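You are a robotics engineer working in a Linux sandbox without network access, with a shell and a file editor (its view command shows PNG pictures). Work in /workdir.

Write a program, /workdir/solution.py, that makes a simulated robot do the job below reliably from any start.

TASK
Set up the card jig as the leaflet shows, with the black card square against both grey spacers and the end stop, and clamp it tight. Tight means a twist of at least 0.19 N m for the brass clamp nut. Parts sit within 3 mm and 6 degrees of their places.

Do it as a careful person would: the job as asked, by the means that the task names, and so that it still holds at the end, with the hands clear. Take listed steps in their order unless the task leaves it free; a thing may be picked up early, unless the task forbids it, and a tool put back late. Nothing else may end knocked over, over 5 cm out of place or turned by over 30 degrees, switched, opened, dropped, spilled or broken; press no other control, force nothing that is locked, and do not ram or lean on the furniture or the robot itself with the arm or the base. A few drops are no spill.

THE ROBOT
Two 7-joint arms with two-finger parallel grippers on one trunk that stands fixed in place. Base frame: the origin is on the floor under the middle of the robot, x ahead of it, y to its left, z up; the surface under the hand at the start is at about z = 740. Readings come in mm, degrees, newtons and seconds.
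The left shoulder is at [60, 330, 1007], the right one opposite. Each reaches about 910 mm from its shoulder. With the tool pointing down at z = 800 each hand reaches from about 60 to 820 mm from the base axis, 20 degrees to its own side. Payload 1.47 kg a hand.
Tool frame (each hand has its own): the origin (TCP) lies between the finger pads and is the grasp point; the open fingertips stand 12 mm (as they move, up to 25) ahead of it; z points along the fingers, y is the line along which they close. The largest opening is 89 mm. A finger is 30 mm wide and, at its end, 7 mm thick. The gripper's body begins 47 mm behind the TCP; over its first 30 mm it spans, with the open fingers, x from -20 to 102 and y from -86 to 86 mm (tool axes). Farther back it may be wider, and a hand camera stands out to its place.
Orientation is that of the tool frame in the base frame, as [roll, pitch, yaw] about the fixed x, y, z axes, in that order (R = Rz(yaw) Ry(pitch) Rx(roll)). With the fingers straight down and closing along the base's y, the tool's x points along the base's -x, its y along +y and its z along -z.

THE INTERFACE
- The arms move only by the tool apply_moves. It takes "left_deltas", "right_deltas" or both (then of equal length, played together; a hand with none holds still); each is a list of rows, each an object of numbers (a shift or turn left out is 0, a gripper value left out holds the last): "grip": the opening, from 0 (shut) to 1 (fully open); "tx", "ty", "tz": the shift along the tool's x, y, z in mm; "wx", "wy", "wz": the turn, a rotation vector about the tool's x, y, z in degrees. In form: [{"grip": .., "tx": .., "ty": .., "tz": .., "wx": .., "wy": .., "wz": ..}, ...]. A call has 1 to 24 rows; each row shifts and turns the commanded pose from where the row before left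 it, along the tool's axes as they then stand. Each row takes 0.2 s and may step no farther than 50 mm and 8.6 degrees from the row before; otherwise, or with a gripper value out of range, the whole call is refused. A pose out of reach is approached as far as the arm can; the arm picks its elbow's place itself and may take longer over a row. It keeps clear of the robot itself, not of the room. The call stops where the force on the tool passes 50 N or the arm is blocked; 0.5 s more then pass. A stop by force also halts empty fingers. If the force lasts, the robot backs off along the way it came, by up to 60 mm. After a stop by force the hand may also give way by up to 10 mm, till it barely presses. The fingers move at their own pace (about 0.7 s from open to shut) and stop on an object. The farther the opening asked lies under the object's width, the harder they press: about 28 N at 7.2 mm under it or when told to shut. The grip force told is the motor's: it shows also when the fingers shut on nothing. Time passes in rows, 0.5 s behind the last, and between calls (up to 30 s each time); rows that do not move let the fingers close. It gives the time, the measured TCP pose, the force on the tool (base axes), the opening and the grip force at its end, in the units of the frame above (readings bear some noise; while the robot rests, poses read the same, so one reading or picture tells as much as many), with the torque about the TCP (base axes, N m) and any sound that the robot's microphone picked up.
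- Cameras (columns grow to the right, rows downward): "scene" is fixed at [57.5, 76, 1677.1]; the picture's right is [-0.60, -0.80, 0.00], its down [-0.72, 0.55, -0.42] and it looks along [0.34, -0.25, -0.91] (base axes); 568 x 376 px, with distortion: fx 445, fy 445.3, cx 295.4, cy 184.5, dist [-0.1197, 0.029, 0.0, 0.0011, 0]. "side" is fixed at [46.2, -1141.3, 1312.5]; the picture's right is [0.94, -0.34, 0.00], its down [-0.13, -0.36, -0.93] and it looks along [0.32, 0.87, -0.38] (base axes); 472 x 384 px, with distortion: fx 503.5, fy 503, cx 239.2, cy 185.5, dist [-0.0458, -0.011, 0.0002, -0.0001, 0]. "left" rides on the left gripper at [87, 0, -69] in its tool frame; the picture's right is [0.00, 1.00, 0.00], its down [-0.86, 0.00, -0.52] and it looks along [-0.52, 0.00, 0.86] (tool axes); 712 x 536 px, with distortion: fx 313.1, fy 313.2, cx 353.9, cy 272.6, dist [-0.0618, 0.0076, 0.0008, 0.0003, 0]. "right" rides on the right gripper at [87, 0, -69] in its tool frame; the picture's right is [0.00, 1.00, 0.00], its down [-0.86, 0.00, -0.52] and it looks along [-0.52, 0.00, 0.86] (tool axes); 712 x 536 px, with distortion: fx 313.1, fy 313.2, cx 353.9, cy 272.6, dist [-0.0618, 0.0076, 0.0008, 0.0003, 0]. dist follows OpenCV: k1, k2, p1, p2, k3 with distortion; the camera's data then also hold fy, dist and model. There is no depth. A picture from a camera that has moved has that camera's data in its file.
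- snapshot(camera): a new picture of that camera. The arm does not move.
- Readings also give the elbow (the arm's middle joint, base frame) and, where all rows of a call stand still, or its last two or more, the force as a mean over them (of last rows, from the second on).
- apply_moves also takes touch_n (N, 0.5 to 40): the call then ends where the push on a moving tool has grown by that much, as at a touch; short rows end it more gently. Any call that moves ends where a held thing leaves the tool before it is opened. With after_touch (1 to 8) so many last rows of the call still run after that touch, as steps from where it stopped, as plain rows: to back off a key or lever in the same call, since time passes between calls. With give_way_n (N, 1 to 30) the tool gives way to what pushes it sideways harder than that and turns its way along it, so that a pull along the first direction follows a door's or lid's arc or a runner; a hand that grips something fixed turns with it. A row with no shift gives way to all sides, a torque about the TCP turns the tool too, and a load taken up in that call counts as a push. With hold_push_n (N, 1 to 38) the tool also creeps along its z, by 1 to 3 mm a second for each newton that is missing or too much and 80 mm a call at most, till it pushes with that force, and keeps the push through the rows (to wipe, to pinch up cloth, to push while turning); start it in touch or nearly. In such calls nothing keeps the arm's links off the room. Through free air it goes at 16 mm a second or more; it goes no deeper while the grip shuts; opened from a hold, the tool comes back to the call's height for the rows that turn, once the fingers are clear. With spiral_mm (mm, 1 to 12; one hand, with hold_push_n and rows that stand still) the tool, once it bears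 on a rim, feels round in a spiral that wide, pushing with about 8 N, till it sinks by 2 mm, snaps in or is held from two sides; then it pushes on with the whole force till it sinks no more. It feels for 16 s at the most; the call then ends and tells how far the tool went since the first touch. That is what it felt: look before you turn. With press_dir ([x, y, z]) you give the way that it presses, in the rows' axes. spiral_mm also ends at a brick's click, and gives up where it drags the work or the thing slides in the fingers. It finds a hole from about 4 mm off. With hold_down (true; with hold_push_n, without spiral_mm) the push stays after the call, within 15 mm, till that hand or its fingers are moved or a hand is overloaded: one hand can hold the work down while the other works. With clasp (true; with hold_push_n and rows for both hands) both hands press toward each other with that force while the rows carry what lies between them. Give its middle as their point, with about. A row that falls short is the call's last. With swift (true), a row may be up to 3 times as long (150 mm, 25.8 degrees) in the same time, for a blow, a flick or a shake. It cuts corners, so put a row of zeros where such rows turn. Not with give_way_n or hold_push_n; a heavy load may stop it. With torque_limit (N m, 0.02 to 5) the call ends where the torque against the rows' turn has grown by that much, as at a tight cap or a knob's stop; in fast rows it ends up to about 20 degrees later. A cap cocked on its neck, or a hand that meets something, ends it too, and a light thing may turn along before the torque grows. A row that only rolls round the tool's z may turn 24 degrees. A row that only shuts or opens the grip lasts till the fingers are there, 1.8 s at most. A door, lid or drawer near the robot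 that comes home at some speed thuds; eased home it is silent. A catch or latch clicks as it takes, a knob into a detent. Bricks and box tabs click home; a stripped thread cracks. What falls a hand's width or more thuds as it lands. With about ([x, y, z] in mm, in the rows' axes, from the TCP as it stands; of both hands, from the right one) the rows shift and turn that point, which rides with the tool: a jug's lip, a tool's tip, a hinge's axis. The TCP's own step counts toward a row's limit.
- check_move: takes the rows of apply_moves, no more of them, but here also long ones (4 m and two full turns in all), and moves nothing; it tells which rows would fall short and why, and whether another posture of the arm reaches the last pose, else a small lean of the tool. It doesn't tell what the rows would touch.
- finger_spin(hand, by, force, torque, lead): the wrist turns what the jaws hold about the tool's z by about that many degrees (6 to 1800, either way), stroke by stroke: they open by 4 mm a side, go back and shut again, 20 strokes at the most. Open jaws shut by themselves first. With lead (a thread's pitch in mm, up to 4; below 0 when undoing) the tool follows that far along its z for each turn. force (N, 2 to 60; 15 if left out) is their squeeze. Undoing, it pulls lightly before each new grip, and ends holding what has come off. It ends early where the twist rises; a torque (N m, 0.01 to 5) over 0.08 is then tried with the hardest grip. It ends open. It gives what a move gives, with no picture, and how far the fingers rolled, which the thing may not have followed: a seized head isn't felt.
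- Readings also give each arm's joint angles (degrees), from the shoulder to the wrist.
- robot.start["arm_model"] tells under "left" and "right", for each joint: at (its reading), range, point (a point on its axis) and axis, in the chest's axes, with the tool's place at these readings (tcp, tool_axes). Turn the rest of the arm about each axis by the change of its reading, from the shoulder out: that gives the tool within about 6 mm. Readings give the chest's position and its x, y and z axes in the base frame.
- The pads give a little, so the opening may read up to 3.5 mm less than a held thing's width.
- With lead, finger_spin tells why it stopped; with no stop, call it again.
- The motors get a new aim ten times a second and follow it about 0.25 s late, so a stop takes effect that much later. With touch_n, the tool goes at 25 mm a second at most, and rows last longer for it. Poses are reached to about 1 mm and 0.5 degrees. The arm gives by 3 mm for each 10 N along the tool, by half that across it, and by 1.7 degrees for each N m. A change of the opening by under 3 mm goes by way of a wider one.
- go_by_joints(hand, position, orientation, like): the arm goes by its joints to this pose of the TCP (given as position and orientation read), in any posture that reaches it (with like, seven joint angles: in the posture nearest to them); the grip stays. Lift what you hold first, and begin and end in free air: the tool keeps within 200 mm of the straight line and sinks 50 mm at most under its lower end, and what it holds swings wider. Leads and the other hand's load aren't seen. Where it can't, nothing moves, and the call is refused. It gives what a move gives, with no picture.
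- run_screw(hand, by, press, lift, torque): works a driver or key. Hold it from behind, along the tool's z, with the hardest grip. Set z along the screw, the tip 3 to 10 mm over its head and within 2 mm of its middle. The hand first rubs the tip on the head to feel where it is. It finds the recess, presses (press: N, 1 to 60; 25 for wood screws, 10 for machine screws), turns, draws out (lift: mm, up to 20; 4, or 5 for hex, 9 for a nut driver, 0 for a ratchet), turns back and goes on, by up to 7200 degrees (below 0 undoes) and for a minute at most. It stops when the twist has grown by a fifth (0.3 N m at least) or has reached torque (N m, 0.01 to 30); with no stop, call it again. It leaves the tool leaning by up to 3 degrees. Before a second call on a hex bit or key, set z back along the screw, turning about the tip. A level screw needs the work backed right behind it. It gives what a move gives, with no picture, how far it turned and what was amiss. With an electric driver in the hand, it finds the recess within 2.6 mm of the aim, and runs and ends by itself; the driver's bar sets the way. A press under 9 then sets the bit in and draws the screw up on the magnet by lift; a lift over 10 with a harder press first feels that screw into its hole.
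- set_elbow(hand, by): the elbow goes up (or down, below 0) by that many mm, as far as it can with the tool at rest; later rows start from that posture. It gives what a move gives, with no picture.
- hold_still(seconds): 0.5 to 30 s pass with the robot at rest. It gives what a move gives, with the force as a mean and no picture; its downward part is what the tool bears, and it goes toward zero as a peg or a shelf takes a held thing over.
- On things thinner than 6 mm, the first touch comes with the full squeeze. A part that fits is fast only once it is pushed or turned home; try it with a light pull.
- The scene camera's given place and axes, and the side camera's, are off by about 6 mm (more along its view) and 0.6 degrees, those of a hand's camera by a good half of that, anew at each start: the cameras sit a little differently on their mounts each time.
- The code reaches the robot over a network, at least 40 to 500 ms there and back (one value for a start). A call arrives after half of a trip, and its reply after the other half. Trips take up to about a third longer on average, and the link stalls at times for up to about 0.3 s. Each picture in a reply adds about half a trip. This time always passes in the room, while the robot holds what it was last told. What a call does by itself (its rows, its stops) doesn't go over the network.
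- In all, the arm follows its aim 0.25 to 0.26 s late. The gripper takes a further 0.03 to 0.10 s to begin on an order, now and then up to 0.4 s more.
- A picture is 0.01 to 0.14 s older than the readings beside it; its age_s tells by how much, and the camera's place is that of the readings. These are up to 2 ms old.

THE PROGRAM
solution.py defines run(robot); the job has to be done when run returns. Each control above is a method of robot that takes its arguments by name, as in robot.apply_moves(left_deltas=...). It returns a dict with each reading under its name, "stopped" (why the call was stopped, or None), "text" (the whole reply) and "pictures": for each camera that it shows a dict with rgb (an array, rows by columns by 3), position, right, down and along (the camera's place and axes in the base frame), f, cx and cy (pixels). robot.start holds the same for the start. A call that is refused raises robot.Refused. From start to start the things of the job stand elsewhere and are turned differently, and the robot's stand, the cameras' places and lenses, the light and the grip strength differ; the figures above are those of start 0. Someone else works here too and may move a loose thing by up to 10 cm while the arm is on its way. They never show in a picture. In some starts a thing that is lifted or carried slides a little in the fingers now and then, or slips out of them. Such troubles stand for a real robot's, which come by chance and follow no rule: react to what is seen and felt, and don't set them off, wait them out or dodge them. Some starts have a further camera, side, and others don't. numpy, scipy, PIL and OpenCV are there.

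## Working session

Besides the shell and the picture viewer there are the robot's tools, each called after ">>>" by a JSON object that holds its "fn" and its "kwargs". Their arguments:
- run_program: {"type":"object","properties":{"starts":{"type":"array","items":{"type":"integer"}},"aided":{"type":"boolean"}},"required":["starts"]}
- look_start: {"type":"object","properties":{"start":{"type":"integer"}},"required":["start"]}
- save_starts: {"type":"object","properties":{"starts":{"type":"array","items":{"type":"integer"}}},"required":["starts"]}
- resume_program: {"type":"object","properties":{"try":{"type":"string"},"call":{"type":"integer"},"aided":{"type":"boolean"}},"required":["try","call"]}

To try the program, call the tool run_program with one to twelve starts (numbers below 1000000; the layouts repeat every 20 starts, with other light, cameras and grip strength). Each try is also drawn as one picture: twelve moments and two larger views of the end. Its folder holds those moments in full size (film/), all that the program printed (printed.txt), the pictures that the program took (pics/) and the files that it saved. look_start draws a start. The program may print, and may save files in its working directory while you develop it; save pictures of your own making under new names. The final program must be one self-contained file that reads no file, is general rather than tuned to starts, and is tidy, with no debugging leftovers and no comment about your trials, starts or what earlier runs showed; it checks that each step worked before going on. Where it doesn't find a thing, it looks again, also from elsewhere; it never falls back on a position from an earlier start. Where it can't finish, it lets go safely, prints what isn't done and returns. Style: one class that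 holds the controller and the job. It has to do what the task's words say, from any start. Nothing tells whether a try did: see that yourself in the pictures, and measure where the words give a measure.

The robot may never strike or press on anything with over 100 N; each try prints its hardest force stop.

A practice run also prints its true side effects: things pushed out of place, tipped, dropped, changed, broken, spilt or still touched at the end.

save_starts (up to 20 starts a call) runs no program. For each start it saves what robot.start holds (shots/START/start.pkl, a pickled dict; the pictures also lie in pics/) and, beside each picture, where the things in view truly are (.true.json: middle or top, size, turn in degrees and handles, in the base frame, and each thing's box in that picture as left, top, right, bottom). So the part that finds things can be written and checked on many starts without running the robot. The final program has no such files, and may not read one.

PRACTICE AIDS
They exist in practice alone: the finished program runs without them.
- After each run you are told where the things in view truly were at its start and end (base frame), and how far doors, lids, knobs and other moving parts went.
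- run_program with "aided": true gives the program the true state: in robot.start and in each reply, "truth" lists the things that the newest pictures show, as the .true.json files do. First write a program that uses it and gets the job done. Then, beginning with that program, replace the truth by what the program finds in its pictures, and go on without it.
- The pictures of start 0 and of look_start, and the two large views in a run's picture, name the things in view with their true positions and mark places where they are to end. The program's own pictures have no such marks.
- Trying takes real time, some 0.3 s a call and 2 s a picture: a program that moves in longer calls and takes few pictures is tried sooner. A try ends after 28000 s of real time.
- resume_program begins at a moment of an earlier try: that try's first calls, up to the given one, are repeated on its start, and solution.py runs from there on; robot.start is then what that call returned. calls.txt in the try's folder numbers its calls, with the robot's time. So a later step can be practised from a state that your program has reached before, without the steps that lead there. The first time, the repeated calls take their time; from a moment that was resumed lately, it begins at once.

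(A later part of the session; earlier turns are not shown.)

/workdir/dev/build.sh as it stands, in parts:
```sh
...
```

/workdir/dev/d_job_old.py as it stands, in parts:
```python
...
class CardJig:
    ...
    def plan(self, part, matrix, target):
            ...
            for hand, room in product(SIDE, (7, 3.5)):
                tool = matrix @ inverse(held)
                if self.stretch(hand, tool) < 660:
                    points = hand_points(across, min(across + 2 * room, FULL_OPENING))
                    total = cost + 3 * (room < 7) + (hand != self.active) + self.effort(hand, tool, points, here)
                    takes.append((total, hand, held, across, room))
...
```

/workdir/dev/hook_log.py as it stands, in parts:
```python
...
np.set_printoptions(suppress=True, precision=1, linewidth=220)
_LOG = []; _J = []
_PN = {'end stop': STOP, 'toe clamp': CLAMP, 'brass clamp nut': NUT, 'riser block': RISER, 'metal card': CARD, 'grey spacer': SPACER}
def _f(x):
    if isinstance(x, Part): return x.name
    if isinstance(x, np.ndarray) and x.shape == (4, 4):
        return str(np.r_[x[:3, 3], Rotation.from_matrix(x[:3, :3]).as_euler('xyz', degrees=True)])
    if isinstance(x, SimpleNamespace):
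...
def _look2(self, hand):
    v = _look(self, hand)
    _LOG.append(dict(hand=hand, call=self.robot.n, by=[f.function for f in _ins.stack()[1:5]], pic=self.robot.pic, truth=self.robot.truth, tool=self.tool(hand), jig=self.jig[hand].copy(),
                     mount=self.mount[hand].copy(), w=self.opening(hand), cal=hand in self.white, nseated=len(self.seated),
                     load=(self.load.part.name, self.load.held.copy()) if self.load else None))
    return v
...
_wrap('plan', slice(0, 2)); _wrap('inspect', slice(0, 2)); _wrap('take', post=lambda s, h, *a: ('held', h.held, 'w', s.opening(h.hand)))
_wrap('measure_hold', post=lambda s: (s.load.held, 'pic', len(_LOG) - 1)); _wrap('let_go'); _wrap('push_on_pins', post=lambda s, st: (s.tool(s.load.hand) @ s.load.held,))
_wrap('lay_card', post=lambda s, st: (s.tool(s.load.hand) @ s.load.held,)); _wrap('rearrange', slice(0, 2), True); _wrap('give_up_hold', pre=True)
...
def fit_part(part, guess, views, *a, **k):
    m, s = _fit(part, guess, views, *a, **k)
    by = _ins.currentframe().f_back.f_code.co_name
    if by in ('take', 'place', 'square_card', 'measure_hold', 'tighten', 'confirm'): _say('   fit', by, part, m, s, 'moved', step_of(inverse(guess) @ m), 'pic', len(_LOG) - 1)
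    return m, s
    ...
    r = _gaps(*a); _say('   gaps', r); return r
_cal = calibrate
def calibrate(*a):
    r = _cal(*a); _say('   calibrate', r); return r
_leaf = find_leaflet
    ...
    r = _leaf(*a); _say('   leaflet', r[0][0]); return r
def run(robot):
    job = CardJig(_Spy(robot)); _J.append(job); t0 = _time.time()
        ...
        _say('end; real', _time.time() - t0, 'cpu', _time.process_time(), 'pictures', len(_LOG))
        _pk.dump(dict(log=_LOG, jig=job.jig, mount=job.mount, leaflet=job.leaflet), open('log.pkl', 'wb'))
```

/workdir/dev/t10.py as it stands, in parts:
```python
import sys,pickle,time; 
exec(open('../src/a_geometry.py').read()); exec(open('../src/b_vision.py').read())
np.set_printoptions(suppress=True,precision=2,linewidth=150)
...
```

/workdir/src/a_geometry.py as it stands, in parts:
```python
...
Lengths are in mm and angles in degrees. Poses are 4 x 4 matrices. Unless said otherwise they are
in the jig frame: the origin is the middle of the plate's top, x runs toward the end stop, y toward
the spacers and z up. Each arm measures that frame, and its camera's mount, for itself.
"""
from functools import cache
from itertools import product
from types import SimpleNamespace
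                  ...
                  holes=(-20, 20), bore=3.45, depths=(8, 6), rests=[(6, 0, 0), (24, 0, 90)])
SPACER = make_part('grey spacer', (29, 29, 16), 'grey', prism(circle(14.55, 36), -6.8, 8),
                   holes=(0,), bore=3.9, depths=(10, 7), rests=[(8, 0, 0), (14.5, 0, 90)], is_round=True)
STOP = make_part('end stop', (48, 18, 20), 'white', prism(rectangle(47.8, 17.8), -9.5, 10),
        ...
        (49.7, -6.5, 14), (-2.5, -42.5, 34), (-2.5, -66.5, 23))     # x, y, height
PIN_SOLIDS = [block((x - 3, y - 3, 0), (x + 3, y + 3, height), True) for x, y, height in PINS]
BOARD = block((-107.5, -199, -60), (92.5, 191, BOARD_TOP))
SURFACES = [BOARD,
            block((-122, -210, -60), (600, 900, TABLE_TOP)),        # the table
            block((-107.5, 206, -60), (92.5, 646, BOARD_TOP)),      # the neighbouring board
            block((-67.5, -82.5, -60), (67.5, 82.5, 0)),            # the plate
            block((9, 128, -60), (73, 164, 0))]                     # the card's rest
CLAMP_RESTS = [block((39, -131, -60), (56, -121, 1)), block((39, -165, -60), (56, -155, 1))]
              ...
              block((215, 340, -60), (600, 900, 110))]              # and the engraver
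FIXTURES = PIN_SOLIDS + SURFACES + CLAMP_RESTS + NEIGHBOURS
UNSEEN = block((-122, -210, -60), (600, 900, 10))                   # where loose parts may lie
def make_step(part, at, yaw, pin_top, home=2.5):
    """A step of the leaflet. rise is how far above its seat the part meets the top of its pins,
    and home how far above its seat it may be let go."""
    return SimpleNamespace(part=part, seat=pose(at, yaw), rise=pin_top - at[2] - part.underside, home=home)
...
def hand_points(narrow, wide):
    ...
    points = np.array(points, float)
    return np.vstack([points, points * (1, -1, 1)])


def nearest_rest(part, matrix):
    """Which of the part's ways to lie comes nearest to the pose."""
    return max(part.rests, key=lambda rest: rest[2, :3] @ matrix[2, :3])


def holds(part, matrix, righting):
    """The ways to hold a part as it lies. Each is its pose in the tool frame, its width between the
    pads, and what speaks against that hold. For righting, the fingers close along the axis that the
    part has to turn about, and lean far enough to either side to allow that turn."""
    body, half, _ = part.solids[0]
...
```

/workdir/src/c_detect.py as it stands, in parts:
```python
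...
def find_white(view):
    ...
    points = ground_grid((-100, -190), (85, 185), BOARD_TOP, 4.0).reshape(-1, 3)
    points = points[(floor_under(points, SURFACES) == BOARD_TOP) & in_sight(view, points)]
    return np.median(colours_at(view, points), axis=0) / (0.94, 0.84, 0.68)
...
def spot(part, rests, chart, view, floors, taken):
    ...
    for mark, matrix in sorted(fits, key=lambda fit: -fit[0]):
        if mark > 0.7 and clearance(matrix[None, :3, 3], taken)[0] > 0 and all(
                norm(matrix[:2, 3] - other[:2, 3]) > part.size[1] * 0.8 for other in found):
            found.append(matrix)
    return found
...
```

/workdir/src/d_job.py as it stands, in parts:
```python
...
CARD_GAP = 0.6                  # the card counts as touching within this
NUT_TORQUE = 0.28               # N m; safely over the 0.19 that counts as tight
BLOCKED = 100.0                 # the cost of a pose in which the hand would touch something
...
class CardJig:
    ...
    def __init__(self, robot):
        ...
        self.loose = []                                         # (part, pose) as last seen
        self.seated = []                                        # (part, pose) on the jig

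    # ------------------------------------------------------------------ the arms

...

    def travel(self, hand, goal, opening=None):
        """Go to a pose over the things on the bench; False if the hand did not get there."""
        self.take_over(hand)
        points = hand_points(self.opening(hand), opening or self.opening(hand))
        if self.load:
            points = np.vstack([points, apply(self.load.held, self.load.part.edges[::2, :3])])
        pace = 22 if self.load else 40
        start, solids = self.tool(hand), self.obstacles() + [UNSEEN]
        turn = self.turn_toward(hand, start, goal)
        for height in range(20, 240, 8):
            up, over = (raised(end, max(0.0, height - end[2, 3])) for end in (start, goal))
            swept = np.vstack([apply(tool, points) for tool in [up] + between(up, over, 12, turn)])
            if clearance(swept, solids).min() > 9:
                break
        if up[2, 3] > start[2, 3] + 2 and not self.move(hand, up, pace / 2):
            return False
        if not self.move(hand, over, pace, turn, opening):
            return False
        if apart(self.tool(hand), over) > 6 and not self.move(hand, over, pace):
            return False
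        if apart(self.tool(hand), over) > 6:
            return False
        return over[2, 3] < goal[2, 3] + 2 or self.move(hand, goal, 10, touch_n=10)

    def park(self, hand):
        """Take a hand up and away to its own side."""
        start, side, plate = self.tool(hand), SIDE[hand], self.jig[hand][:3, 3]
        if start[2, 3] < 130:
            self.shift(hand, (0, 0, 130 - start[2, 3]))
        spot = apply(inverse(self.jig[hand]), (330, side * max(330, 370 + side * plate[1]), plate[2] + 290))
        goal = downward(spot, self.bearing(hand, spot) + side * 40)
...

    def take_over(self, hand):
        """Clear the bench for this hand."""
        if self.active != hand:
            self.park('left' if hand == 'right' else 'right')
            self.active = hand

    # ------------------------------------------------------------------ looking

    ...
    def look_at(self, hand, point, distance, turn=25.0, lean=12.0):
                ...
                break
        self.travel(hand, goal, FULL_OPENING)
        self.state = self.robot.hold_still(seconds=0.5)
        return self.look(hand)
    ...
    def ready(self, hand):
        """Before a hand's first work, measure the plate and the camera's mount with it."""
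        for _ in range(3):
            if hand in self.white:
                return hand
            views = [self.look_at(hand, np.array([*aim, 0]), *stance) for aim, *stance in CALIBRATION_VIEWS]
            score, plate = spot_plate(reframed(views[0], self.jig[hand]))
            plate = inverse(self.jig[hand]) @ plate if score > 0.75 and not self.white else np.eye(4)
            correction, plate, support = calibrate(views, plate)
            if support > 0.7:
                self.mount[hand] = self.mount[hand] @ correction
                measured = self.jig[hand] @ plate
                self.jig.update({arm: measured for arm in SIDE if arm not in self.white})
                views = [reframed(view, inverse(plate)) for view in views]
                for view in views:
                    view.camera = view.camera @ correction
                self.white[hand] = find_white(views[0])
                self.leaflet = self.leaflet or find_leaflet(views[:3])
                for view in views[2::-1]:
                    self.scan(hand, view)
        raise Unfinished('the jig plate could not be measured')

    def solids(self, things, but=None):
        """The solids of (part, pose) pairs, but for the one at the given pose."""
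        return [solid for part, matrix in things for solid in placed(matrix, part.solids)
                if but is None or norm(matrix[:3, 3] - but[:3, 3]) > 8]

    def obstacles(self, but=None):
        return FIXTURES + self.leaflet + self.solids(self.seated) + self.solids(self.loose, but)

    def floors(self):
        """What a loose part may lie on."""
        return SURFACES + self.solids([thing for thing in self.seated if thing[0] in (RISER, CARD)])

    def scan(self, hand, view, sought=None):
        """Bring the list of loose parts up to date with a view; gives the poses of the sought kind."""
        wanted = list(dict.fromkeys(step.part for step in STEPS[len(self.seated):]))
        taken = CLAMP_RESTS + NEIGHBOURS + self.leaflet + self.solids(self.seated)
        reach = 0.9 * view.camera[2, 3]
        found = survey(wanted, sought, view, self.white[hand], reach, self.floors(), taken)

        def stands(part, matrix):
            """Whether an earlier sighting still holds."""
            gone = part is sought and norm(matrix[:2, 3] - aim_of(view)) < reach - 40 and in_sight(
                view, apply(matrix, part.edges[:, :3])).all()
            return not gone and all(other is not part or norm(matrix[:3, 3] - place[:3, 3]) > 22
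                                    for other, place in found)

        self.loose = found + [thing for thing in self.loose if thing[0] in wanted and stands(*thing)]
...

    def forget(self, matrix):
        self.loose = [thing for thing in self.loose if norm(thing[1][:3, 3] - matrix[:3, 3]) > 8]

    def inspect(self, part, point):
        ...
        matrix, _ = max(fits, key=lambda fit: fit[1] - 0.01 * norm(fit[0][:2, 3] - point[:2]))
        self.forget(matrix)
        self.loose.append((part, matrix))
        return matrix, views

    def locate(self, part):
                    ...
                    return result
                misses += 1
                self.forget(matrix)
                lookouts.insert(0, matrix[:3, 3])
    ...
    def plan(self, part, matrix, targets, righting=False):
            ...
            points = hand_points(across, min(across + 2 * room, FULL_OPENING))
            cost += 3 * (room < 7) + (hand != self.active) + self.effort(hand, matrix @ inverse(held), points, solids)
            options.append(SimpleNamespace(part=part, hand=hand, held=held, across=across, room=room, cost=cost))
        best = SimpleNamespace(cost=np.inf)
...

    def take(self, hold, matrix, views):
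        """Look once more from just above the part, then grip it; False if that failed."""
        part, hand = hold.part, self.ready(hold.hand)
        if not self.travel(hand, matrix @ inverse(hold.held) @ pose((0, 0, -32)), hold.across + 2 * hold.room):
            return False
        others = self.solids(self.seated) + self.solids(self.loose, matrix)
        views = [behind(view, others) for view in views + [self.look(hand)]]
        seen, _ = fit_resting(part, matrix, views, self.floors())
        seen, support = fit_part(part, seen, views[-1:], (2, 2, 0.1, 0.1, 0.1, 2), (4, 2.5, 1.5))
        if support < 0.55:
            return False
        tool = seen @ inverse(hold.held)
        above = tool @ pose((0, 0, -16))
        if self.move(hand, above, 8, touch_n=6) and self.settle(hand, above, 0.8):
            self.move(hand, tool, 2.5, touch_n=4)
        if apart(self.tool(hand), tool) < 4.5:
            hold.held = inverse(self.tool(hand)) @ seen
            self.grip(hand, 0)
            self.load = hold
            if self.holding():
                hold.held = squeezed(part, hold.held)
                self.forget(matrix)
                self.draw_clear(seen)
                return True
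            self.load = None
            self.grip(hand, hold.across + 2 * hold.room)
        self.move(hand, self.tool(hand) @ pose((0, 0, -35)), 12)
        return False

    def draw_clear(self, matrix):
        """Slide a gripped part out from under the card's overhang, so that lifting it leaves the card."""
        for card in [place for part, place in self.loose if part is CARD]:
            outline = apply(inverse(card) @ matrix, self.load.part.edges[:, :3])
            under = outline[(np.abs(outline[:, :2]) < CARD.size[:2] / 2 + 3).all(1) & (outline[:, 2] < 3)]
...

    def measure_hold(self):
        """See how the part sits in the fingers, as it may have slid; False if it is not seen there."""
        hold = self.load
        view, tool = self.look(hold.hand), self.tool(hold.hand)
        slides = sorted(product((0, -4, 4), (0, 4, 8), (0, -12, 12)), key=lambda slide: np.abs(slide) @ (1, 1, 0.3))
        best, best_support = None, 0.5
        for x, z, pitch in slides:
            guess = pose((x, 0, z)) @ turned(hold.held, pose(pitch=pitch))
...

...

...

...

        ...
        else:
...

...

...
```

```bash
cd /workdir; cat > dev/t24.py <<'E'
exec(open('/workdir/dev/common.py').read())
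ims=[];lab=[]
for r in sys.argv[2:]:
    D=load('runs/'+r)
    for i,e in enumerate(D['log']):
        if e['by'][0]=='measure_hold' and sys.argv[1] in e['load'][0]:
            v=view_of(D,e); p=[p for p in PN.values() if p.name==e['load'][0]][0]
            m,s=fit_part(p,e['tool']@e['load'][1],[v],(3, 0.7, 1.5, 0.3, 2.5, 0.3), axes=e['tool'])
            print(r,i,round(s,2),step_of(inverse(e['tool'])@m)[:3]-e['load'][1][:3,3])
            im=crop(v,m,p,n=300,half=p.size[0]*.5+8).astype(float)
            ims.append(255*(im/255)**0.7); lab.append(f'{r} {i} {s:.2f}')
montage(ims,'dev/a.png',4,labels=lab)
E
python dev/t24.py spacer 008_start40 009_start41 009_start42 009_start46; grep -h -B2 -A12 "slipped\|left the tool" runs/009_start41/printed.txt | cut -c1-200 | head -5;  grep -v "< scan" runs/009_start41/printed.txt | cut -c1-230 | grep -v "fit measure_hold" | sed -n '/toe clamp/,/toe clamp is in/p'
```

```text
008_start40 18 0.85 [-0.62 -0.15  1.04]
008_start40 23 0.52 [-0.29 -0.41 -0.01]
009_start41 18 0.91 [-1.48  0.07  0.67]
009_start41 23 0.88 [-1.16  0.05  0.97]
009_start42 21 0.79 [-0.91  0.07  1.14]
009_start42 26 0.78 [-0.91  0.03  1.53]
009_start46 19 0.96 [-0.5   0.12  1.13]
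009_start46 24 0.87 [-0.22  0.18  0.16]
[325 c172] < inspect toe clamp [  48.1 -150.3   -0.6] -> ([  47.9 -150.    -0.3    0.6    0.6  -89.9], (view, view))
[325 c172] < is_seated step toe clamp [  47.9 -150.    -0.3    0.6    0.6  -89.9] -> False
[325 c172] < plan toe clamp [  47.9 -150.    -0.3    0.6    0.6  -89.9] -> {part=toe clamp hand=right held=[  0.    0.   25.5 180.    0.  180. ] across=22.00 room=7 cost=114.16 target=[ -2.5 -45.9  10.5   0.    0.  -90. ]}
[325 c172] > rearrange toe clamp [  47.9 -150.    -0.3    0.6    0.6  -89.9]
[325 c172] < plan toe clamp [  47.9 -150.    -0.3    0.6    0.6  -89.9] -> {part=toe clamp hand=right held=[  0.    0.   25.5 180.    0.  180. ] across=22.00 room=7 cost=112.16 target=[-50. 140.  -4.   0. -12.   0.]}
[335 c174]    fit take toe clamp [  47.6 -150.    -0.3    0.    -0.5  -90.1] 0.93 moved [-0.1 -0.1 -0.   0.   0.  -0. ] pic 39
[342 c178] < take -> True held [   0.1    0.    25.2 -180.    -0.  -180. ] w 22.00
[350 c182] < measure_hold -> True [   0.3   -0.3   25.9 -180.    -0.3 -180. ] pic 40
      call 183 apply_moves ['move', 'set_down', 'rearrange'] {'stopped': 'stopped in row 10 (right hand): the force on the tool changed by as mu'} F [-0.3, 0.0, 0.5] w 22.0
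[356 c185] < let_go -> [-48.9 140.8  -7.4   0.1 -12.   -0.1]
[356 c185] < rearrange -> None
[367 c191] < inspect toe clamp [-48.9 140.8  -1.5] -> ([-49.1 141.   -7.    0.  -12.   -0.3], (view, view))
[367 c191] < is_seated step toe clamp [-49.1 141.   -7.    0.  -12.   -0.3] -> False
[367 c191] < plan toe clamp [-49.1 141.   -7.    0.  -12.   -0.3] -> {part=toe clamp hand=right held=[  0.    0.   27.5 180.    0.  180. ] across=22.00 room=7 cost=6.00 target=[ -2.5 -45.9  10.5   0.    0.  -90. ]}
[377 c193]    fit take toe clamp [-49.8 141.   -7.3   0.  -12.   -0.3] 1.00 moved [-0.5 -0.   0.1  0.  -0.   0. ] pic 43
[383 c197] < take -> True held [   0.5    0.    27.8 -180.    -0.1  180. ] w 22.00
[390 c201] < measure_hold -> True [   0.6   -0.4   28.3 -180.     0.1  179.9] pic 44
      call 204 apply_moves ['move', 'shift', 'push_on_pins'] {'stopped': 'stopped in row 14 (right hand): the force on the tool changed by as mu'} F [-0.7, 0.2, 0.5] w 22.0
      call 205 apply_moves ['push_on_pins', 'g', 'place'] {'stopped': 'stopped in row 2 (right hand): it sank and bears again, or is held fro', 'the right tool went since the first touch': [-0.5, -0.3, -9.8]} F [0.3, -0.4, 0.4] w 
[399 c205] < push_on_pins -> True [ -2.3 -45.2   9.9   0.3   0.2 -89.8]
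[402 c207] < let_go -> [ -2.3 -45.2   9.9   0.3   0.2 -89.8]
[402 c208]    fit place toe clamp [ -1.8 -45.3  10.4   0.3   0.1 -89.9] 0.89 moved [ 0.1  0.5 -0.1 -0.  -0.1 -0.2] pic 45
[402 c208] < is_seated step toe clamp [ -1.8 -45.3  10.4   0.3   0.1 -89.9] -> True
The toe clamp is in its place.
```

View /workdir/dev/a.png

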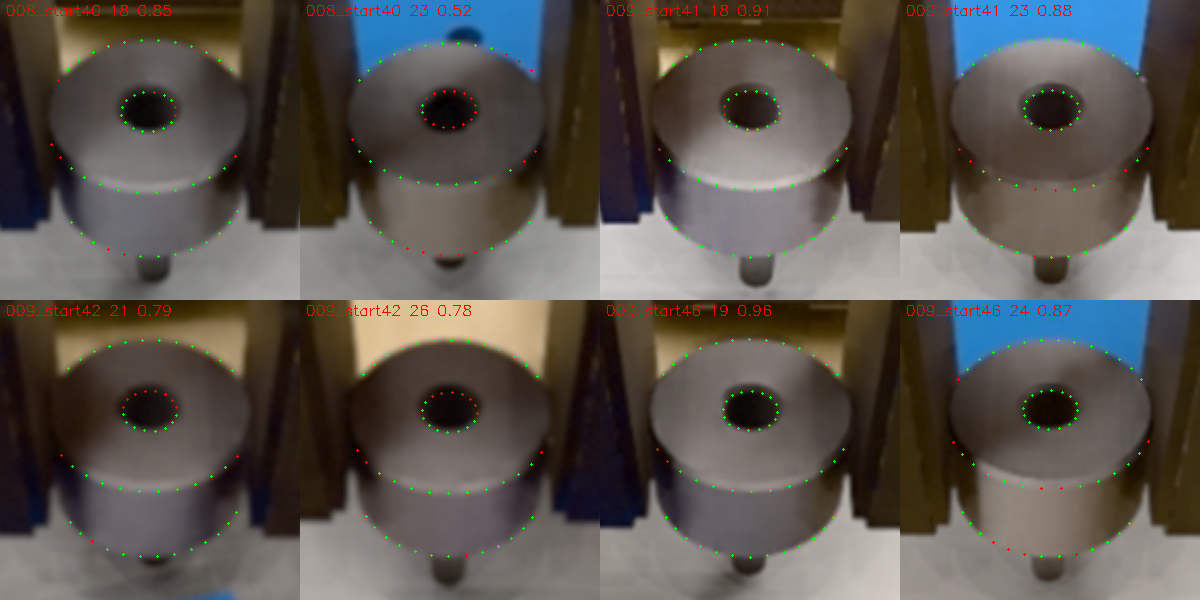

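```bash
cd /workdir; grep "< scan" runs/009_start41/printed.txt | sed -n 14,19p | cut -c1-330; cat > dev/t25.py <<'E'
exec(open('/workdir/dev/common.py').read())
S=[]
for r in ('008_start40','009_start41','009_start42','009_start46'):
    D=load('runs/'+r)
    for i,e in enumerate(D['log']):
        if e['by'][0]=='measure_hold' and 'spacer' in e['load'][0]: S.append((view_of(D,e),e['tool'],e['load'][1]))
for rt,zt,zb,bore in product((14.55,14.3,14.1),(8,7.6),(-6.8,-7.4),(3.9,4.2)):
    a=prism(circle(14.55,36),zb,zt); top=a[:,2]>zt-.01; a[top,:2]*=rt/14.55
    p=make_part('s',(29,29,16),'grey',a,(0,),bore,(10,),[(8,0,0)],True)
    R=[]
    for v,t,h in S:
        m,s=fit_part(p,t@h,[v],(3, 0.7, 1.5, 0.3, 2.5, 0.3), axes=t)
        R.append([s,*((inverse(t)@m)[:3,3]-h[:3,3]),step_of(inverse(t)@m@inverse(h))[4]])
    R=np.array(R); print(rt,zt,zb,bore,R.mean(0),R.std(0),R[:,0].min().round(2))
E
python dev/t25.py
```

```text
[228 c115] < scan -> ([ -21.  -168.8   -2.3    0.    -0.    91. ]) pic 26 (( clamp, [  48.1 -150.3   -0.6]), (d stop, [ -21.  -168.8   -2.3]), (ss nut, [-94.9  -5.9  -4.7]), (k card, [ 40.6 145.6   0. ]))
[268 c137] < scan -> ([ 40.5 145.6   0.4  -0.1  -0.   -0.1]) pic 30 ((k card, [ 40.5 145.6   0.4]), ( clamp, [  48.1 -150.3   -0.6]), (ss nut, [-94.9  -5.9  -4.7]))
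[274 c140] < scan -> ([ 40.5 145.2   0.3  -0.   -0.1  -0. ]) pic 31 ((k card, [ 40.5 145.2   0.3]), ( clamp, [  48.1 -150.3   -0.6]), (ss nut, [-94.9  -5.9  -4.7]))
[319 c169] < scan -> ([  47.6 -149.6    0.3   -0.     2.9  -89.4], [  48.  -168.1   -1.4   -0.     3.    89.3]) pic 37 (( clamp, [  47.6 -149.6    0.3]), ( clamp, [  48.  -168.1   -1.4]), (ss nut, [-94.9  -5.9  -4.7]))
[325 c172] < scan -> ([  47.8 -149.8   -0.3    0.     3.   -89.5], [  47.8 -167.7   -0.4   -0.     3.    89.4]) pic 38 (( clamp, [  47.8 -149.8   -0.3]), ( clamp, [  47.8 -167.7   -0.4]), (ss nut, [-94.9  -5.9  -4.7]))
[360 c188] < scan -> ([-49.2 141.6  -8.2   1.5 -11.2  -0. ]) pic 41 (( clamp, [-49.2 141.6  -8.2]), ( clamp, [  47.8 -167.7   -0.4]), (ss nut, [-94.9  -5.9  -4.7]))
14.55 8 -6.8 3.9 [ 0.82 -0.76 -0.    0.83 -0.05] [0.13 0.41 0.18 0.49 1.17] 0.52
14.55 8 -6.8 4.2 [ 0.75 -0.74 -0.01  0.79 -0.01] [0.09 0.4  0.2  0.5  1.12] 0.65
14.55 8 -7.4 3.9 [ 0.83 -1.53 -0.01  1.49 -0.62] [0.11 0.41 0.12 0.46 1.23] 0.57
14.55 8 -7.4 4.2 [ 0.74 -1.38 -0.01  1.27  0.26] [0.1  0.48 0.15 0.67 1.75] 0.62
14.55 7.6 -6.8 3.9 [ 0.79 -0.41 -0.01  0.2   0.16] [0.11 0.36 0.23 0.45 0.93] 0.55
14.55 7.6 -6.8 4.2 [ 0.75 -0.24  0.02 -0.05  0.32] [0.05 0.38 0.18 0.39 1.05] 0.65
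14.55 7.6 -7.4 3.9 [ 0.81 -1.14  0.    0.81 -0.41] [0.08 0.42 0.17 0.54 1.24] 0.63
14.55 7.6 -7.4 4.2 [ 0.77 -1.03  0.01  0.64 -0.24] [0.05 0.38 0.12 0.43 1.18] 0.68
14.3 8 -6.8 3.9 [ 0.83 -0.57  0.01  0.54 -0.96] [0.09 0.38 0.16 0.43 1.22] 0.66
14.3 8 -6.8 4.2 [ 0.7  -0.46  0.02  0.35 -0.13] [0.08 0.39 0.17 0.57 1.7 ] 0.57
14.3 8 -7.4 3.9 [ 0.8  -1.29  0.01  1.11 -1.02] [0.1  0.33 0.11 0.42 1.62] 0.65
14.3 8 -7.4 4.2 [ 0.74 -1.21  0.03  0.98 -0.53] [0.07 0.41 0.12 0.59 1.86] 0.66
14.3 7.6 -6.8 3.9 [ 0.79 -0.19  0.02 -0.14 -0.73] [0.08 0.35 0.19 0.37 1.1 ] 0.63
14.3 7.6 -6.8 4.2 [ 0.76 -0.02  0.03 -0.36 -0.53] [0.04 0.37 0.15 0.36 1.11] 0.71
14.3 7.6 -7.4 3.9 [ 0.8  -0.92  0.02  0.48 -1.31] [0.05 0.4  0.16 0.47 1.29] 0.73
14.3 7.6 -7.4 4.2 [ 0.78 -0.75  0.03  0.23 -0.63] [0.04 0.35 0.11 0.44 1.6 ] 0.7
14.1 8 -6.8 3.9 [ 0.79 -0.35  0.02  0.2  -1.17] [0.11 0.33 0.14 0.41 1.62] 0.65
14.1 8 -6.8 4.2 [ 0.71 -0.29  0.03  0.07 -0.48] [0.08 0.38 0.15 0.51 1.79] 0.58
14.1 8 -7.4 3.9 [ 0.76 -1.07  0.04  0.76 -1.11] [0.1  0.39 0.11 0.5  1.84] 0.6
14.1 8 -7.4 4.2 [ 0.72 -1.01  0.06  0.63 -0.39] [0.08 0.41 0.12 0.46 1.7 ] 0.6
14.1 7.6 -6.8 3.9 [ 0.79  0.02  0.04 -0.45 -1.42] [0.05 0.36 0.15 0.37 1.22] 0.72
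14.1 7.6 -6.8 4.2 [ 0.75  0.18  0.03 -0.67 -0.9 ] [0.05 0.35 0.12 0.37 1.35] 0.66
14.1 7.6 -7.4 3.9 [ 0.79 -0.73  0.04  0.19 -1.96] [0.05 0.36 0.13 0.38 1.3 ] 0.72
14.1 7.6 -7.4 4.2 [ 0.76 -0.56  0.04 -0.1  -0.67] [0.05 0.38 0.11 0.51 1.78] 0.65
```

```bash
cd /workdir; python - <<'E'
def sub(p, pairs):
    s=open(p).read()
    for a,b in pairs:
        assert s.count(a)==1,(s.count(a),a)
        s=s.replace(a,b)
    open(p,'w').write(s)
sub('src/a_geometry.py',[
('''in the jig frame: the origin is the middle of the plate's top, x runs toward the end stop, y toward
the spacers and z up. Each arm measures that frame, and its camera's mount, for itself.''',
'''in the bench frame: the origin is the middle of the plate's top as it is first seen, x runs toward
the end stop, y toward the spacers and z up. Each arm measures that frame, and its camera's mount,
for itself.'''),
("prism(circle(14.55, 36), -6.8, 8)","prism(circle(14.45, 36), -6.8, 7.6)"),
("holes=(0,), bore=3.9,","holes=(0,), bore=4.05,"),
('''PIN_SOLIDS = [block((x - 3, y - 3, 0), (x + 3, y + 3, height), True) for x, y, height in PINS]
''','''PIN_SOLIDS = [block((x - 3, y - 3, 0), (x + 3, y + 3, height), True) for x, y, height in PINS]
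PLATE = block((-67.5, -82.5, -60), (67.5, 82.5, 0))
'''),
('''            block((-67.5, -82.5, -60), (67.5, 82.5, 0)),            # the plate
''',''),
("FIXTURES = PIN_SOLIDS + SURFACES + CLAMP_RESTS + NEIGHBOURS","FIXTURES = SURFACES + CLAMP_RESTS + NEIGHBOURS"),
('''    """A step of the leaflet. rise is how far above its seat the part meets the top of its pins,
    and home how far above its seat it may be let go."""''','''    """A step of the leaflet, with the part's seat on the plate. rise is how far above its seat the
    part meets the top of its pins, and home how far above its seat it may be let go."""'''),
('''    return np.vstack([points, points * (1, -1, 1)])
''','''    return np.vstack([points, points * (1, -1, 1)])


def inside(part, matrix, solids):
    """Whether the middle of the part's body lies in one of the solids."""
    return clearance((matrix @ part.solids[0][0])[None, :3, 3], solids)[0] < 0


def same_place(part, one, other):
    """Whether two poses are too near each other to be those of two such parts."""
    return norm(one[:3, 3] - other[:3, 3]) < 22 or inside(part, one, placed(other, part.solids))
'''),
])
sub('src/c_detect.py',[
("floor_under(points, SURFACES) == BOARD_TOP","floor_under(points, SURFACES + [PLATE]) == BOARD_TOP"),
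('''        if mark > 0.7 and clearance(matrix[None, :3, 3], taken)[0] > 0 and all(
                norm(matrix[:2, 3] - other[:2, 3]) > part.size[1] * 0.8 for other in found):
''','''        if mark > 0.7 and not inside(part, matrix, taken) and not any(
                same_place(part, matrix, other) for other in found):
'''),
])
s=open('src/d_job.py').read()
s=s.replace('self.jig','self.bench')
open('src/d_job.py','w').write(s)
sub('src/d_job.py',[
("NUT_TORQUE = 0.28 ","NUT_TORQUE = 0.27 "),
('''        self.bench = {}                                           # the plate's pose, as each arm reads it
''','''        self.bench = {}                                         # the bench frame, as each arm reads it
        self.plate = np.eye(4)                                  # where the plate is now
'''),
('''        self.seated = []                                        # (part, pose) on the jig
''','''        self.seated = []                                        # (part, pose) on the jig
        self.misses = []                                        # (hand, tool pose) of grips that failed
'''),
('''    def travel(self, hand, goal, opening=None):
        """Go to a pose over the things on the bench; False if the hand did not get there."""
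        self.take_over(hand)
        points = hand_points(self.opening(hand), opening or self.opening(hand))
        if self.load:
            points = np.vstack([points, apply(self.load.held, self.load.part.edges[::2, :3])])
        pace = 22 if self.load else 40
        start, solids = self.tool(hand), self.obstacles() + [UNSEEN]
        turn = self.turn_toward(hand, start, goal)
        for height in range(20, 240, 8):
            up, over = (raised(end, max(0.0, height - end[2, 3])) for end in (start, goal))
            swept = np.vstack([apply(tool, points) for tool in [up] + between(up, over, 12, turn)])
            if clearance(swept, solids).min() > 9:
                break
        if up[2, 3] > start[2, 3] + 2 and not self.move(hand, up, pace / 2):
            return False
        if not self.move(hand, over, pace, turn, opening):
            return False
        if apart(self.tool(hand), over) > 6 and not self.move(hand, over, pace):
            return False
        if apart(self.tool(hand), over) > 6:
            return False
        return over[2, 3] < goal[2, 3] + 2 or self.move(hand, goal, 10, touch_n=10)

    def park(self, hand):
        """Take a hand up and away to its own side."""
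        start, side, plate = self.tool(hand), SIDE[hand], self.bench[hand][:3, 3]
        if start[2, 3] < 130:
            self.shift(hand, (0, 0, 130 - start[2, 3]))
''','''    def rise(self, hand, height):
        """Go straight up to at least this height; False if the robot stopped."""
        lack = height - self.tool(hand)[2, 3]
        return lack < 2 or self.shift(hand, (0, 0, lack), 11 if self.load else 25)

    def unfold(self, hand):
        """An upper arm that is turned over backward brings the first joint to its end on the far
        side of the bench. Swing such an arm over, high above the bench, so that it leans forward."""
        _, lean, twist, *_ = self.state[hand + '_joint angles']
        if lean < 0 and twist < 0 and self.rise(hand, 190):
            bearing = self.bearing(hand, np.zeros(3))
            turn = float(np.clip(self.wrist_turn(hand, self.tool(hand)), 40, 320))
            spot = apply(pose(self.shoulder(hand) * (1, 1, 0), bearing), (480, 0, 200))
            goal = self.bench[hand] @ downward(spot, bearing + SIDE[hand] * turn)
            with suppress(self.robot.Refused):
                self.state = self.robot.go_by_joints(
                    hand=hand, position=goal[:3, 3].tolist(),
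                    orientation=Rotation.from_matrix(goal[:3, :3]).as_euler('xyz', degrees=True).tolist(),
                    like=[float(-SIDE[hand] * bearing - 35), 15, 40, 105, -10, 65, turn - 175])

    def travel(self, hand, goal, opening=None):
        """Go to a pose over the things on the bench; False if the hand did not get there."""
        if self.active != hand:
            self.park('left' if hand == 'right' else 'right')
            self.active = hand
        points = hand_points(self.opening(hand), opening or self.opening(hand))
        if self.load:
            points = np.vstack([points, apply(self.load.held, self.load.part.edges[::2, :3])])
        solids = self.obstacles() + [UNSEEN]
        for _ in range(3):
            self.unfold(hand)
            start = self.tool(hand)
            turn = self.turn_toward(hand, start, goal)
            for height in range(20, 240, 8):
                up, over = (raised(end, max(0.0, height - end[2, 3])) for end in (start, goal))
                swept = np.vstack([apply(tool, points) for tool in [up] + between(up, over, 12, turn)])
                if clearance(swept, solids).min() > 9:
                    break
            if not (self.rise(hand, height) and self.move(hand, over, 22 if self.load else 40, turn, opening)):
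                return False
            if apart(self.tool(hand), over) < 6:
                return over[2, 3] < goal[2, 3] + 2 or self.move(hand, goal, 10, touch_n=10)
        return False

    def park(self, hand):
        """Take a hand up and away to its own side."""
        side, plate = SIDE[hand], self.bench[hand][:3, 3]
        self.rise(hand, 130)
'''),
('''    def take_over(self, hand):
        """Clear the bench for this hand."""
        if self.active != hand:
            self.park('left' if hand == 'right' else 'right')
            self.active = hand

''',''),
("        self.travel(hand, goal, FULL_OPENING)\n","        self.travel(hand, goal, None if self.load else FULL_OPENING)\n"),
('''        for _ in range(3):
            if hand in self.white:
                return hand
            views = [self.look_at(hand, np.array([*aim, 0]), *stance) for aim, *stance in CALIBRATION_VIEWS]
            score, plate = spot_plate(reframed(views[0], self.bench[hand]))
            plate = inverse(self.bench[hand]) @ plate if score > 0.75 and not self.white else np.eye(4)
            correction, plate, support = calibrate(views, plate)
            if support > 0.7:
                self.mount[hand] = self.mount[hand] @ correction
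                measured = self.bench[hand] @ plate
                self.bench.update({arm: measured for arm in SIDE if arm not in self.white})
                views = [reframed(view, inverse(plate)) for view in views]
                for view in views:
                    view.camera = view.camera @ correction
                self.white[hand] = find_white(views[0])
                self.leaflet = self.leaflet or find_leaflet(views[:3])
                for view in views[2::-1]:
                    self.scan(hand, view)
        raise Unfinished('the jig plate could not be measured')
''','''        if hand in self.white:
            return hand
        for _ in range(3):
            views = [self.look_at(hand, apply(self.plate, (*aim, 0)), *stance) for aim, *stance in CALIBRATION_VIEWS]
            score, plate = spot_plate(reframed(views[0], self.bench[hand]))
            plate = inverse(self.bench[hand]) @ plate if score > 0.75 and not self.white else self.plate
            correction, plate, support = fit_plate(views, plate, calibrating=True)
            if support > 0.7:
                break
        else:
            raise Unfinished('the jig plate could not be measured')
        error = plate @ inverse(self.plate)
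        measured = self.bench[hand] @ error
        self.bench.update({arm: measured for arm in SIDE if arm not in self.white})
        self.mount[hand] = self.mount[hand] @ correction
        views = [reframed(view, inverse(error)) for view in views[:3]]
        for view in views:
            view.camera = view.camera @ correction
        self.white[hand] = find_white(views[0])
        self.leaflet = self.leaflet or find_leaflet(views)
        for view in reversed(views):
            self.scan(hand, view)
        return hand

    def follow_plate(self, hand, view):
        """The plate lies loose on its board. If the view doesn't show it in its place, look for it
        from above and take the new place over; True if that was needed."""
        def fit(guess):
            on_top = placed(guess @ inverse(self.plate), self.solids(self.seated))
            if self.load:
                on_top += placed(self.tool(hand) @ self.load.held, self.load.part.solids)
            _, plate, support = fit_plate([behind(view, on_top)], guess)
            return pose((*plate[:2, 3], 0), step_of(plate)[5]), support

        plate, support = fit(self.plate)
        if support > 0.8 and apart(plate, self.plate) < 1.6:
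            return False
        for turn in (25, 115, 205):
            view = self.look_at(hand, self.plate[:3, 3], 270, turn)
            plate, support = fit(self.plate)
            if support < 0.8:
                plate, support = fit(inverse(self.bench[hand]) @ spot_plate(reframed(view, self.bench[hand]))[1])
            if support > 0.7:
                shift, self.plate = plate @ inverse(self.plate), plate
                self.seated = [(part, shift @ matrix) for part, matrix in self.seated]
                if self.load:
                    self.load.target = shift @ self.load.target
                return True
        raise Unfinished('the jig plate is no longer seen')
'''),
('''        return FIXTURES + self.leaflet + self.solids(self.seated) + self.solids(self.loose, but)
''','''        jig = placed(self.plate, [PLATE] + PIN_SOLIDS) + self.solids(self.seated)
        return FIXTURES + self.leaflet + jig + self.solids(self.loose, but)
'''),
('''        return SURFACES + self.solids([thing for thing in self.seated if thing[0] in (RISER, CARD)])
''','''        flat = [(part, matrix) for part, matrix in self.seated if part in (RISER, CARD)]
        return SURFACES + placed(self.plate, [PLATE]) + self.solids(flat)
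'''),
('''            return not gone and all(other is not part or norm(matrix[:3, 3] - place[:3, 3]) > 22
                                    for other, place in found)
''','''            return not gone and not any(other is part and same_place(part, matrix, place) for other, place in found)
'''),
('''    def forget(self, matrix):
        self.loose = [thing for thing in self.loose if norm(thing[1][:3, 3] - matrix[:3, 3]) > 8]
''','''    def forget(self, part, matrix):
        """Strike whatever was thought to lie in the place of this part."""
        self.loose = [(other, place) for other, place in self.loose if not (
            same_place(part, place, matrix) if other is part else inside(other, place, placed(matrix, part.solids)))]
'''),
('''        self.forget(matrix)
        self.loose.append((part, matrix))
        return matrix, views''','''        self.forget(part, matrix)
        self.loose.append((part, matrix))
        return matrix, views'''),
('''                misses += 1
                self.forget(matrix)''','''                misses += 1
                self.forget(part, matrix)'''),
('''            cost += 3 * (room < 7) + (hand != self.active) + self.effort(hand, matrix @ inverse(held), points, solids)
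''','''            tool = matrix @ inverse(held)
            cost += 3 * (room < 7) + (hand != self.active) + self.effort(hand, tool, points, solids)
            cost += 8 * sum(other == hand and apart(tool, missed) < 25 for other, missed in self.misses)
'''),
('''                self.forget(matrix)
                self.draw_clear(seen)''','''                self.forget(part, matrix)
                self.draw_clear(seen)'''),
('''    def measure_hold(self):
        """See how the part sits in the fingers, as it may have slid; False if it is not seen there."""
        hold = self.load
        view, tool = self.look(hold.hand), self.tool(hold.hand)
        slides = sorted(product((0, -4, 4), (0, 4, 8), (0, -12, 12)), key=lambda slide: np.abs(slide) @ (1, 1, 0.3))
        best, best_support = None, 0.5
''','''    def measure_hold(self, view):
        """See how the part sits in the fingers, as it may have slid; False if it is not seen there."""
        hold = self.load
        tool = self.tool(hold.hand)
        slides = sorted(product((0, -4, 4), (0, 4, 8), (0, -12, 12)), key=lambda slide: np.abs(slide) @ (1, 1, 0.3))
        best, best_support = None, 0.35
'''),
("if support > best_support + 0.03:","if support > best_support + 0.1:"),
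('''    def carry(self, target):
        """Bring the held part to a pose in free air; False if it is lost or cannot get there."""
        hold = self.load
        arrived = self.travel(hold.hand, target @ inverse(hold.held))
        return arrived and self.holding() and self.measure_hold()
''','''    def carry(self, height):
        """Bring the held part to this height over its target, and look at it. Gives the view, or
        None if the part is lost or cannot get there."""
        hold = self.load
        if self.travel(hold.hand, raised(hold.target, height) @ inverse(hold.held)) and self.holding():
            view = self.look(hold.hand)
            if self.measure_hold(view):
                return view
        return None

    def line_up(self, height):
        """Bring the held part to this height over its seat, wherever the plate now is; False if that failed."""
        view = self.carry(height)
        if view and self.follow_plate(self.load.hand, view):
            view = self.holding() and self.carry(height)
        return bool(view)
'''),
('''    def set_down(self, target):
        """Put the held part on the board, to be taken anew."""
        hold = self.load
        self.carry(raised(target, 12))
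        if self.holding():
            self.move(hold.hand, raised(target @ inverse(hold.held), -10), 2, touch_n=3)
''','''    def set_down(self):
        """Put the held part down at its target on the board, to be taken anew."""
        hold = self.load
        self.carry(12)
        if self.holding():
            self.shift(hold.hand, (0, 0, hold.target[2, 3] - (self.tool(hold.hand) @ hold.held)[2, 3] - 10), 2, touch_n=3)
'''),
('''            self.set_down(self.best_target(hold, self.free_places(raised(lie, 3)), self.obstacles())[0])
''','''            hold.target, _ = self.best_target(hold, self.free_places(raised(lie, 3)), self.obstacles())
            self.set_down()
'''),
('''        if self.take(hold, matrix, views):
            self.set_down(hold.target)
''','''        if self.take(hold, matrix, views):
            self.set_down()
'''),
("if not self.carry(raised(hold.target, step.rise + 10)):","if not self.line_up(step.rise + 10):"),
("if not self.carry(raised(hold.target, 12)):","if not self.line_up(12):"),
("        error = inverse(step.seat) @ matrix\n","        error = inverse(self.plate @ step.seat) @ matrix\n"),
('''            if self.is_seated(step, matrix):
                self.forget(matrix)
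                return matrix
            hold = self.plan(part, matrix, seats) if nearest_rest(part, matrix) is part.rests[0] else None
''','''            if self.is_seated(step, matrix):
                self.forget(part, matrix)
                return matrix
            upright = nearest_rest(part, matrix) is part.rests[0]
            hold = self.plan(part, matrix, [self.plate @ seat for seat in seats]) if upright else None
'''),
('''        seat = STEPS[index].seat
        for press in (3, 4, 6, 8, None):
            view = self.look_at(hand, seat[:3, 3], 160)
''','''        for press in (3, 4, 6, 8, None):
            view = self.look_at(hand, self.plate[:3, 3], 160)
            self.follow_plate(hand, view)
            seat = self.plate @ STEPS[index].seat
'''),
('''        seat = STEPS[-1].seat
        hand = self.ready(self.nearer_hand(seat[:3, 3]))
        yaw = self.bearing(hand, seat[:3, 3]) + SIDE[hand] * 180 + 75
        for _ in range(3):
            nut = self.seated[-1][1]
            tool = downward((*seat[:2, 3], nut[2, 3] - 2 + fingertip(NUT.size[0])), yaw)
''','''        seat = self.plate @ STEPS[-1].seat
        hand = self.ready(self.nearer_hand(seat[:3, 3]))
        yaw = self.bearing(hand, seat[:3, 3]) + SIDE[hand] * 180 + 75
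        height = self.seated[-1][1][2, 3]
        for _ in range(3):
            tool = downward((*seat[:2, 3], height - 2 + fingertip(NUT.size[0])), yaw)
'''),
('''            view = self.look(hand)
            nut, support = max((fit_part(NUT, raised(seat, height), [view], (0.4, 0.4, 3, 0.1, 0.1, 0.1))
                                for height in (0, 3, 6)), key=lambda fit: fit[1])
            if support > 0.5:
                self.seated[-1] = NUT, nut
                if tight and nut[2, 3] < seat[2, 3] + 1.8:
                    return
''','''            view = self.look(hand)
            self.follow_plate(hand, view)
            seat = self.plate @ STEPS[-1].seat
            fits = [fit_part(NUT, raised(seat, rise), [view], (0.6, 0.6, 3, 0.1, 0.1, 0.1)) for rise in (0, 3, 6)]
            nut, support = max(fits, key=lambda fit: fit[1])
            height = nut[2, 3] if support > 0.5 else seat[2, 3] + 1
            self.seated[-1] = NUT, raised(seat, height - seat[2, 3])
            if tight and support > 0.5 and height < seat[2, 3] + 2:
                return
'''),
])
s=open('src/d_job.py').read()
a=s.index('    def take(self, hold, matrix, views):'); b=s.index('    def draw_clear')
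s=s[:a]+'''    def take(self, hold, matrix, views):
        """Look once more from just above the part, then grip it; False if that failed."""
        part, hand = hold.part, self.ready(hold.hand)
        tool = matrix @ inverse(hold.held)
        self.misses.append((hand, tool))
        if not self.travel(hand, tool @ pose((0, 0, -32)), hold.across + 2 * hold.room):
            return False
        others = self.solids(self.seated) + self.solids(self.loose, matrix)
        views = [behind(view, others) for view in views + [self.look(hand)]]
        seen, _ = fit_resting(part, matrix, views, self.floors())
        seen, support = fit_part(part, seen, views[-1:], (2, 2, 0.1, 0.1, 0.1, 2), (4, 2.5, 1.5))
        if support < 0.55:
            return False
        tool = seen @ inverse(hold.held)
        above = tool @ pose((0, 0, -16))
        if self.move(hand, above, 8, touch_n=6) and self.settle(hand, above, 0.8):
            self.move(hand, tool, 2.5, touch_n=4)
        if apart(self.tool(hand), tool) < 4.5:
            hold.held = inverse(self.tool(hand)) @ seen
            self.grip(hand, 0)
            self.load = hold
            if self.holding():
                hold.held = squeezed(part, hold.held)
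                self.misses.pop()
                self.forget(part, matrix)
                self.draw_clear(seen)
                return True
            self.load = None
            self.grip(hand, hold.across + 2 * hold.room)
        self.move(hand, self.tool(hand) @ pose((0, 0, -35)), 12)
        return False

'''+s[b:]
open('src/d_job.py','w').write(s)
sub('src/a_geometry.py',[("from functools import cache\n","from contextlib import suppress\nfrom functools import cache\n")])
s=open('dev/hook_log.py').read()
s=s.replace('self.jig[','self.bench[').replace('job.jig','job.bench')
s=s.replace('''_cal = calibrate
def calibrate(*a):
    r = _cal(*a); _say('   calibrate', r); return r''','''_cal = fit_plate
def fit_plate(*a, **k):
    r = _cal(*a, **k); _say('   calibrate' if k else '   plate', r if k else r[1:]); return r''')
s=s.replace("post=lambda s: (s.load.held, 'pic', len(_LOG) - 1)","post=lambda s, v: (s.load.held, 'pic', len(_LOG) - 1)")
s=s.replace("    by = _ins.currentframe().f_back.f_code.co_name\n","    fr = _ins.currentframe().f_back; by = fr.f_code.co_name\n    if by.startswith('<'): by = fr.f_back.f_code.co_name\n")
s=s.replace("            else:\n                extra","            else:\n                if k == 'go_by_joints': print('      call', s.n, k, kw['hand'], _J[0].state[kw['hand'] + '_joint angles'], '->', r[kw['hand'] + '_joint angles'])\n                extra")
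s=s.replace("load=(self.load","plate=self.plate.copy(), load=(self.load")
s=s.replace("        _pk.dump(","        print('.' * 1500 + '\\n' + _summary(job))\n        _pk.dump(")
s=s.replace("def run(robot):","def _summary(job):\n    return f'SUMMARY seated {len(job.seated)} plate {_f(job.plate)}'\ndef run(robot):")
open('dev/hook_log.py','w').write(s)
E
sed -i "s/print('.' \* 1500 + '\\\\n' + _summary(job))/print(_summary(job))/" dev/hook_log.py; grep -n "_summary" dev/hook_log.py; sh dev/build.sh log; python -m pyflakes solution.py 2>&1 | head
```

```text
82:def _summary(job):
89:        print(_summary(job))
python3.13: No module named pyflakes
```

```bash
cd /workdir; python - <<'E'
s=open('dev/hook_log.py').read()
s=s.replace("_LOG = []; _J = []\n","_LOG = []; _J = []\n_OUT = open('log.txt', 'w'); _print = print; _LAST = ['']\ndef print(*a):\n    _print(*a, file=_OUT, flush=True)\n    if not str(a[0]).startswith(('[', '  ')) and 'is in its place' not in str(a[0]): _print(*a)\n")
open('dev/hook_log.py','w').write(s)
E
sh dev/build.sh log
```

```text
(no output)
```

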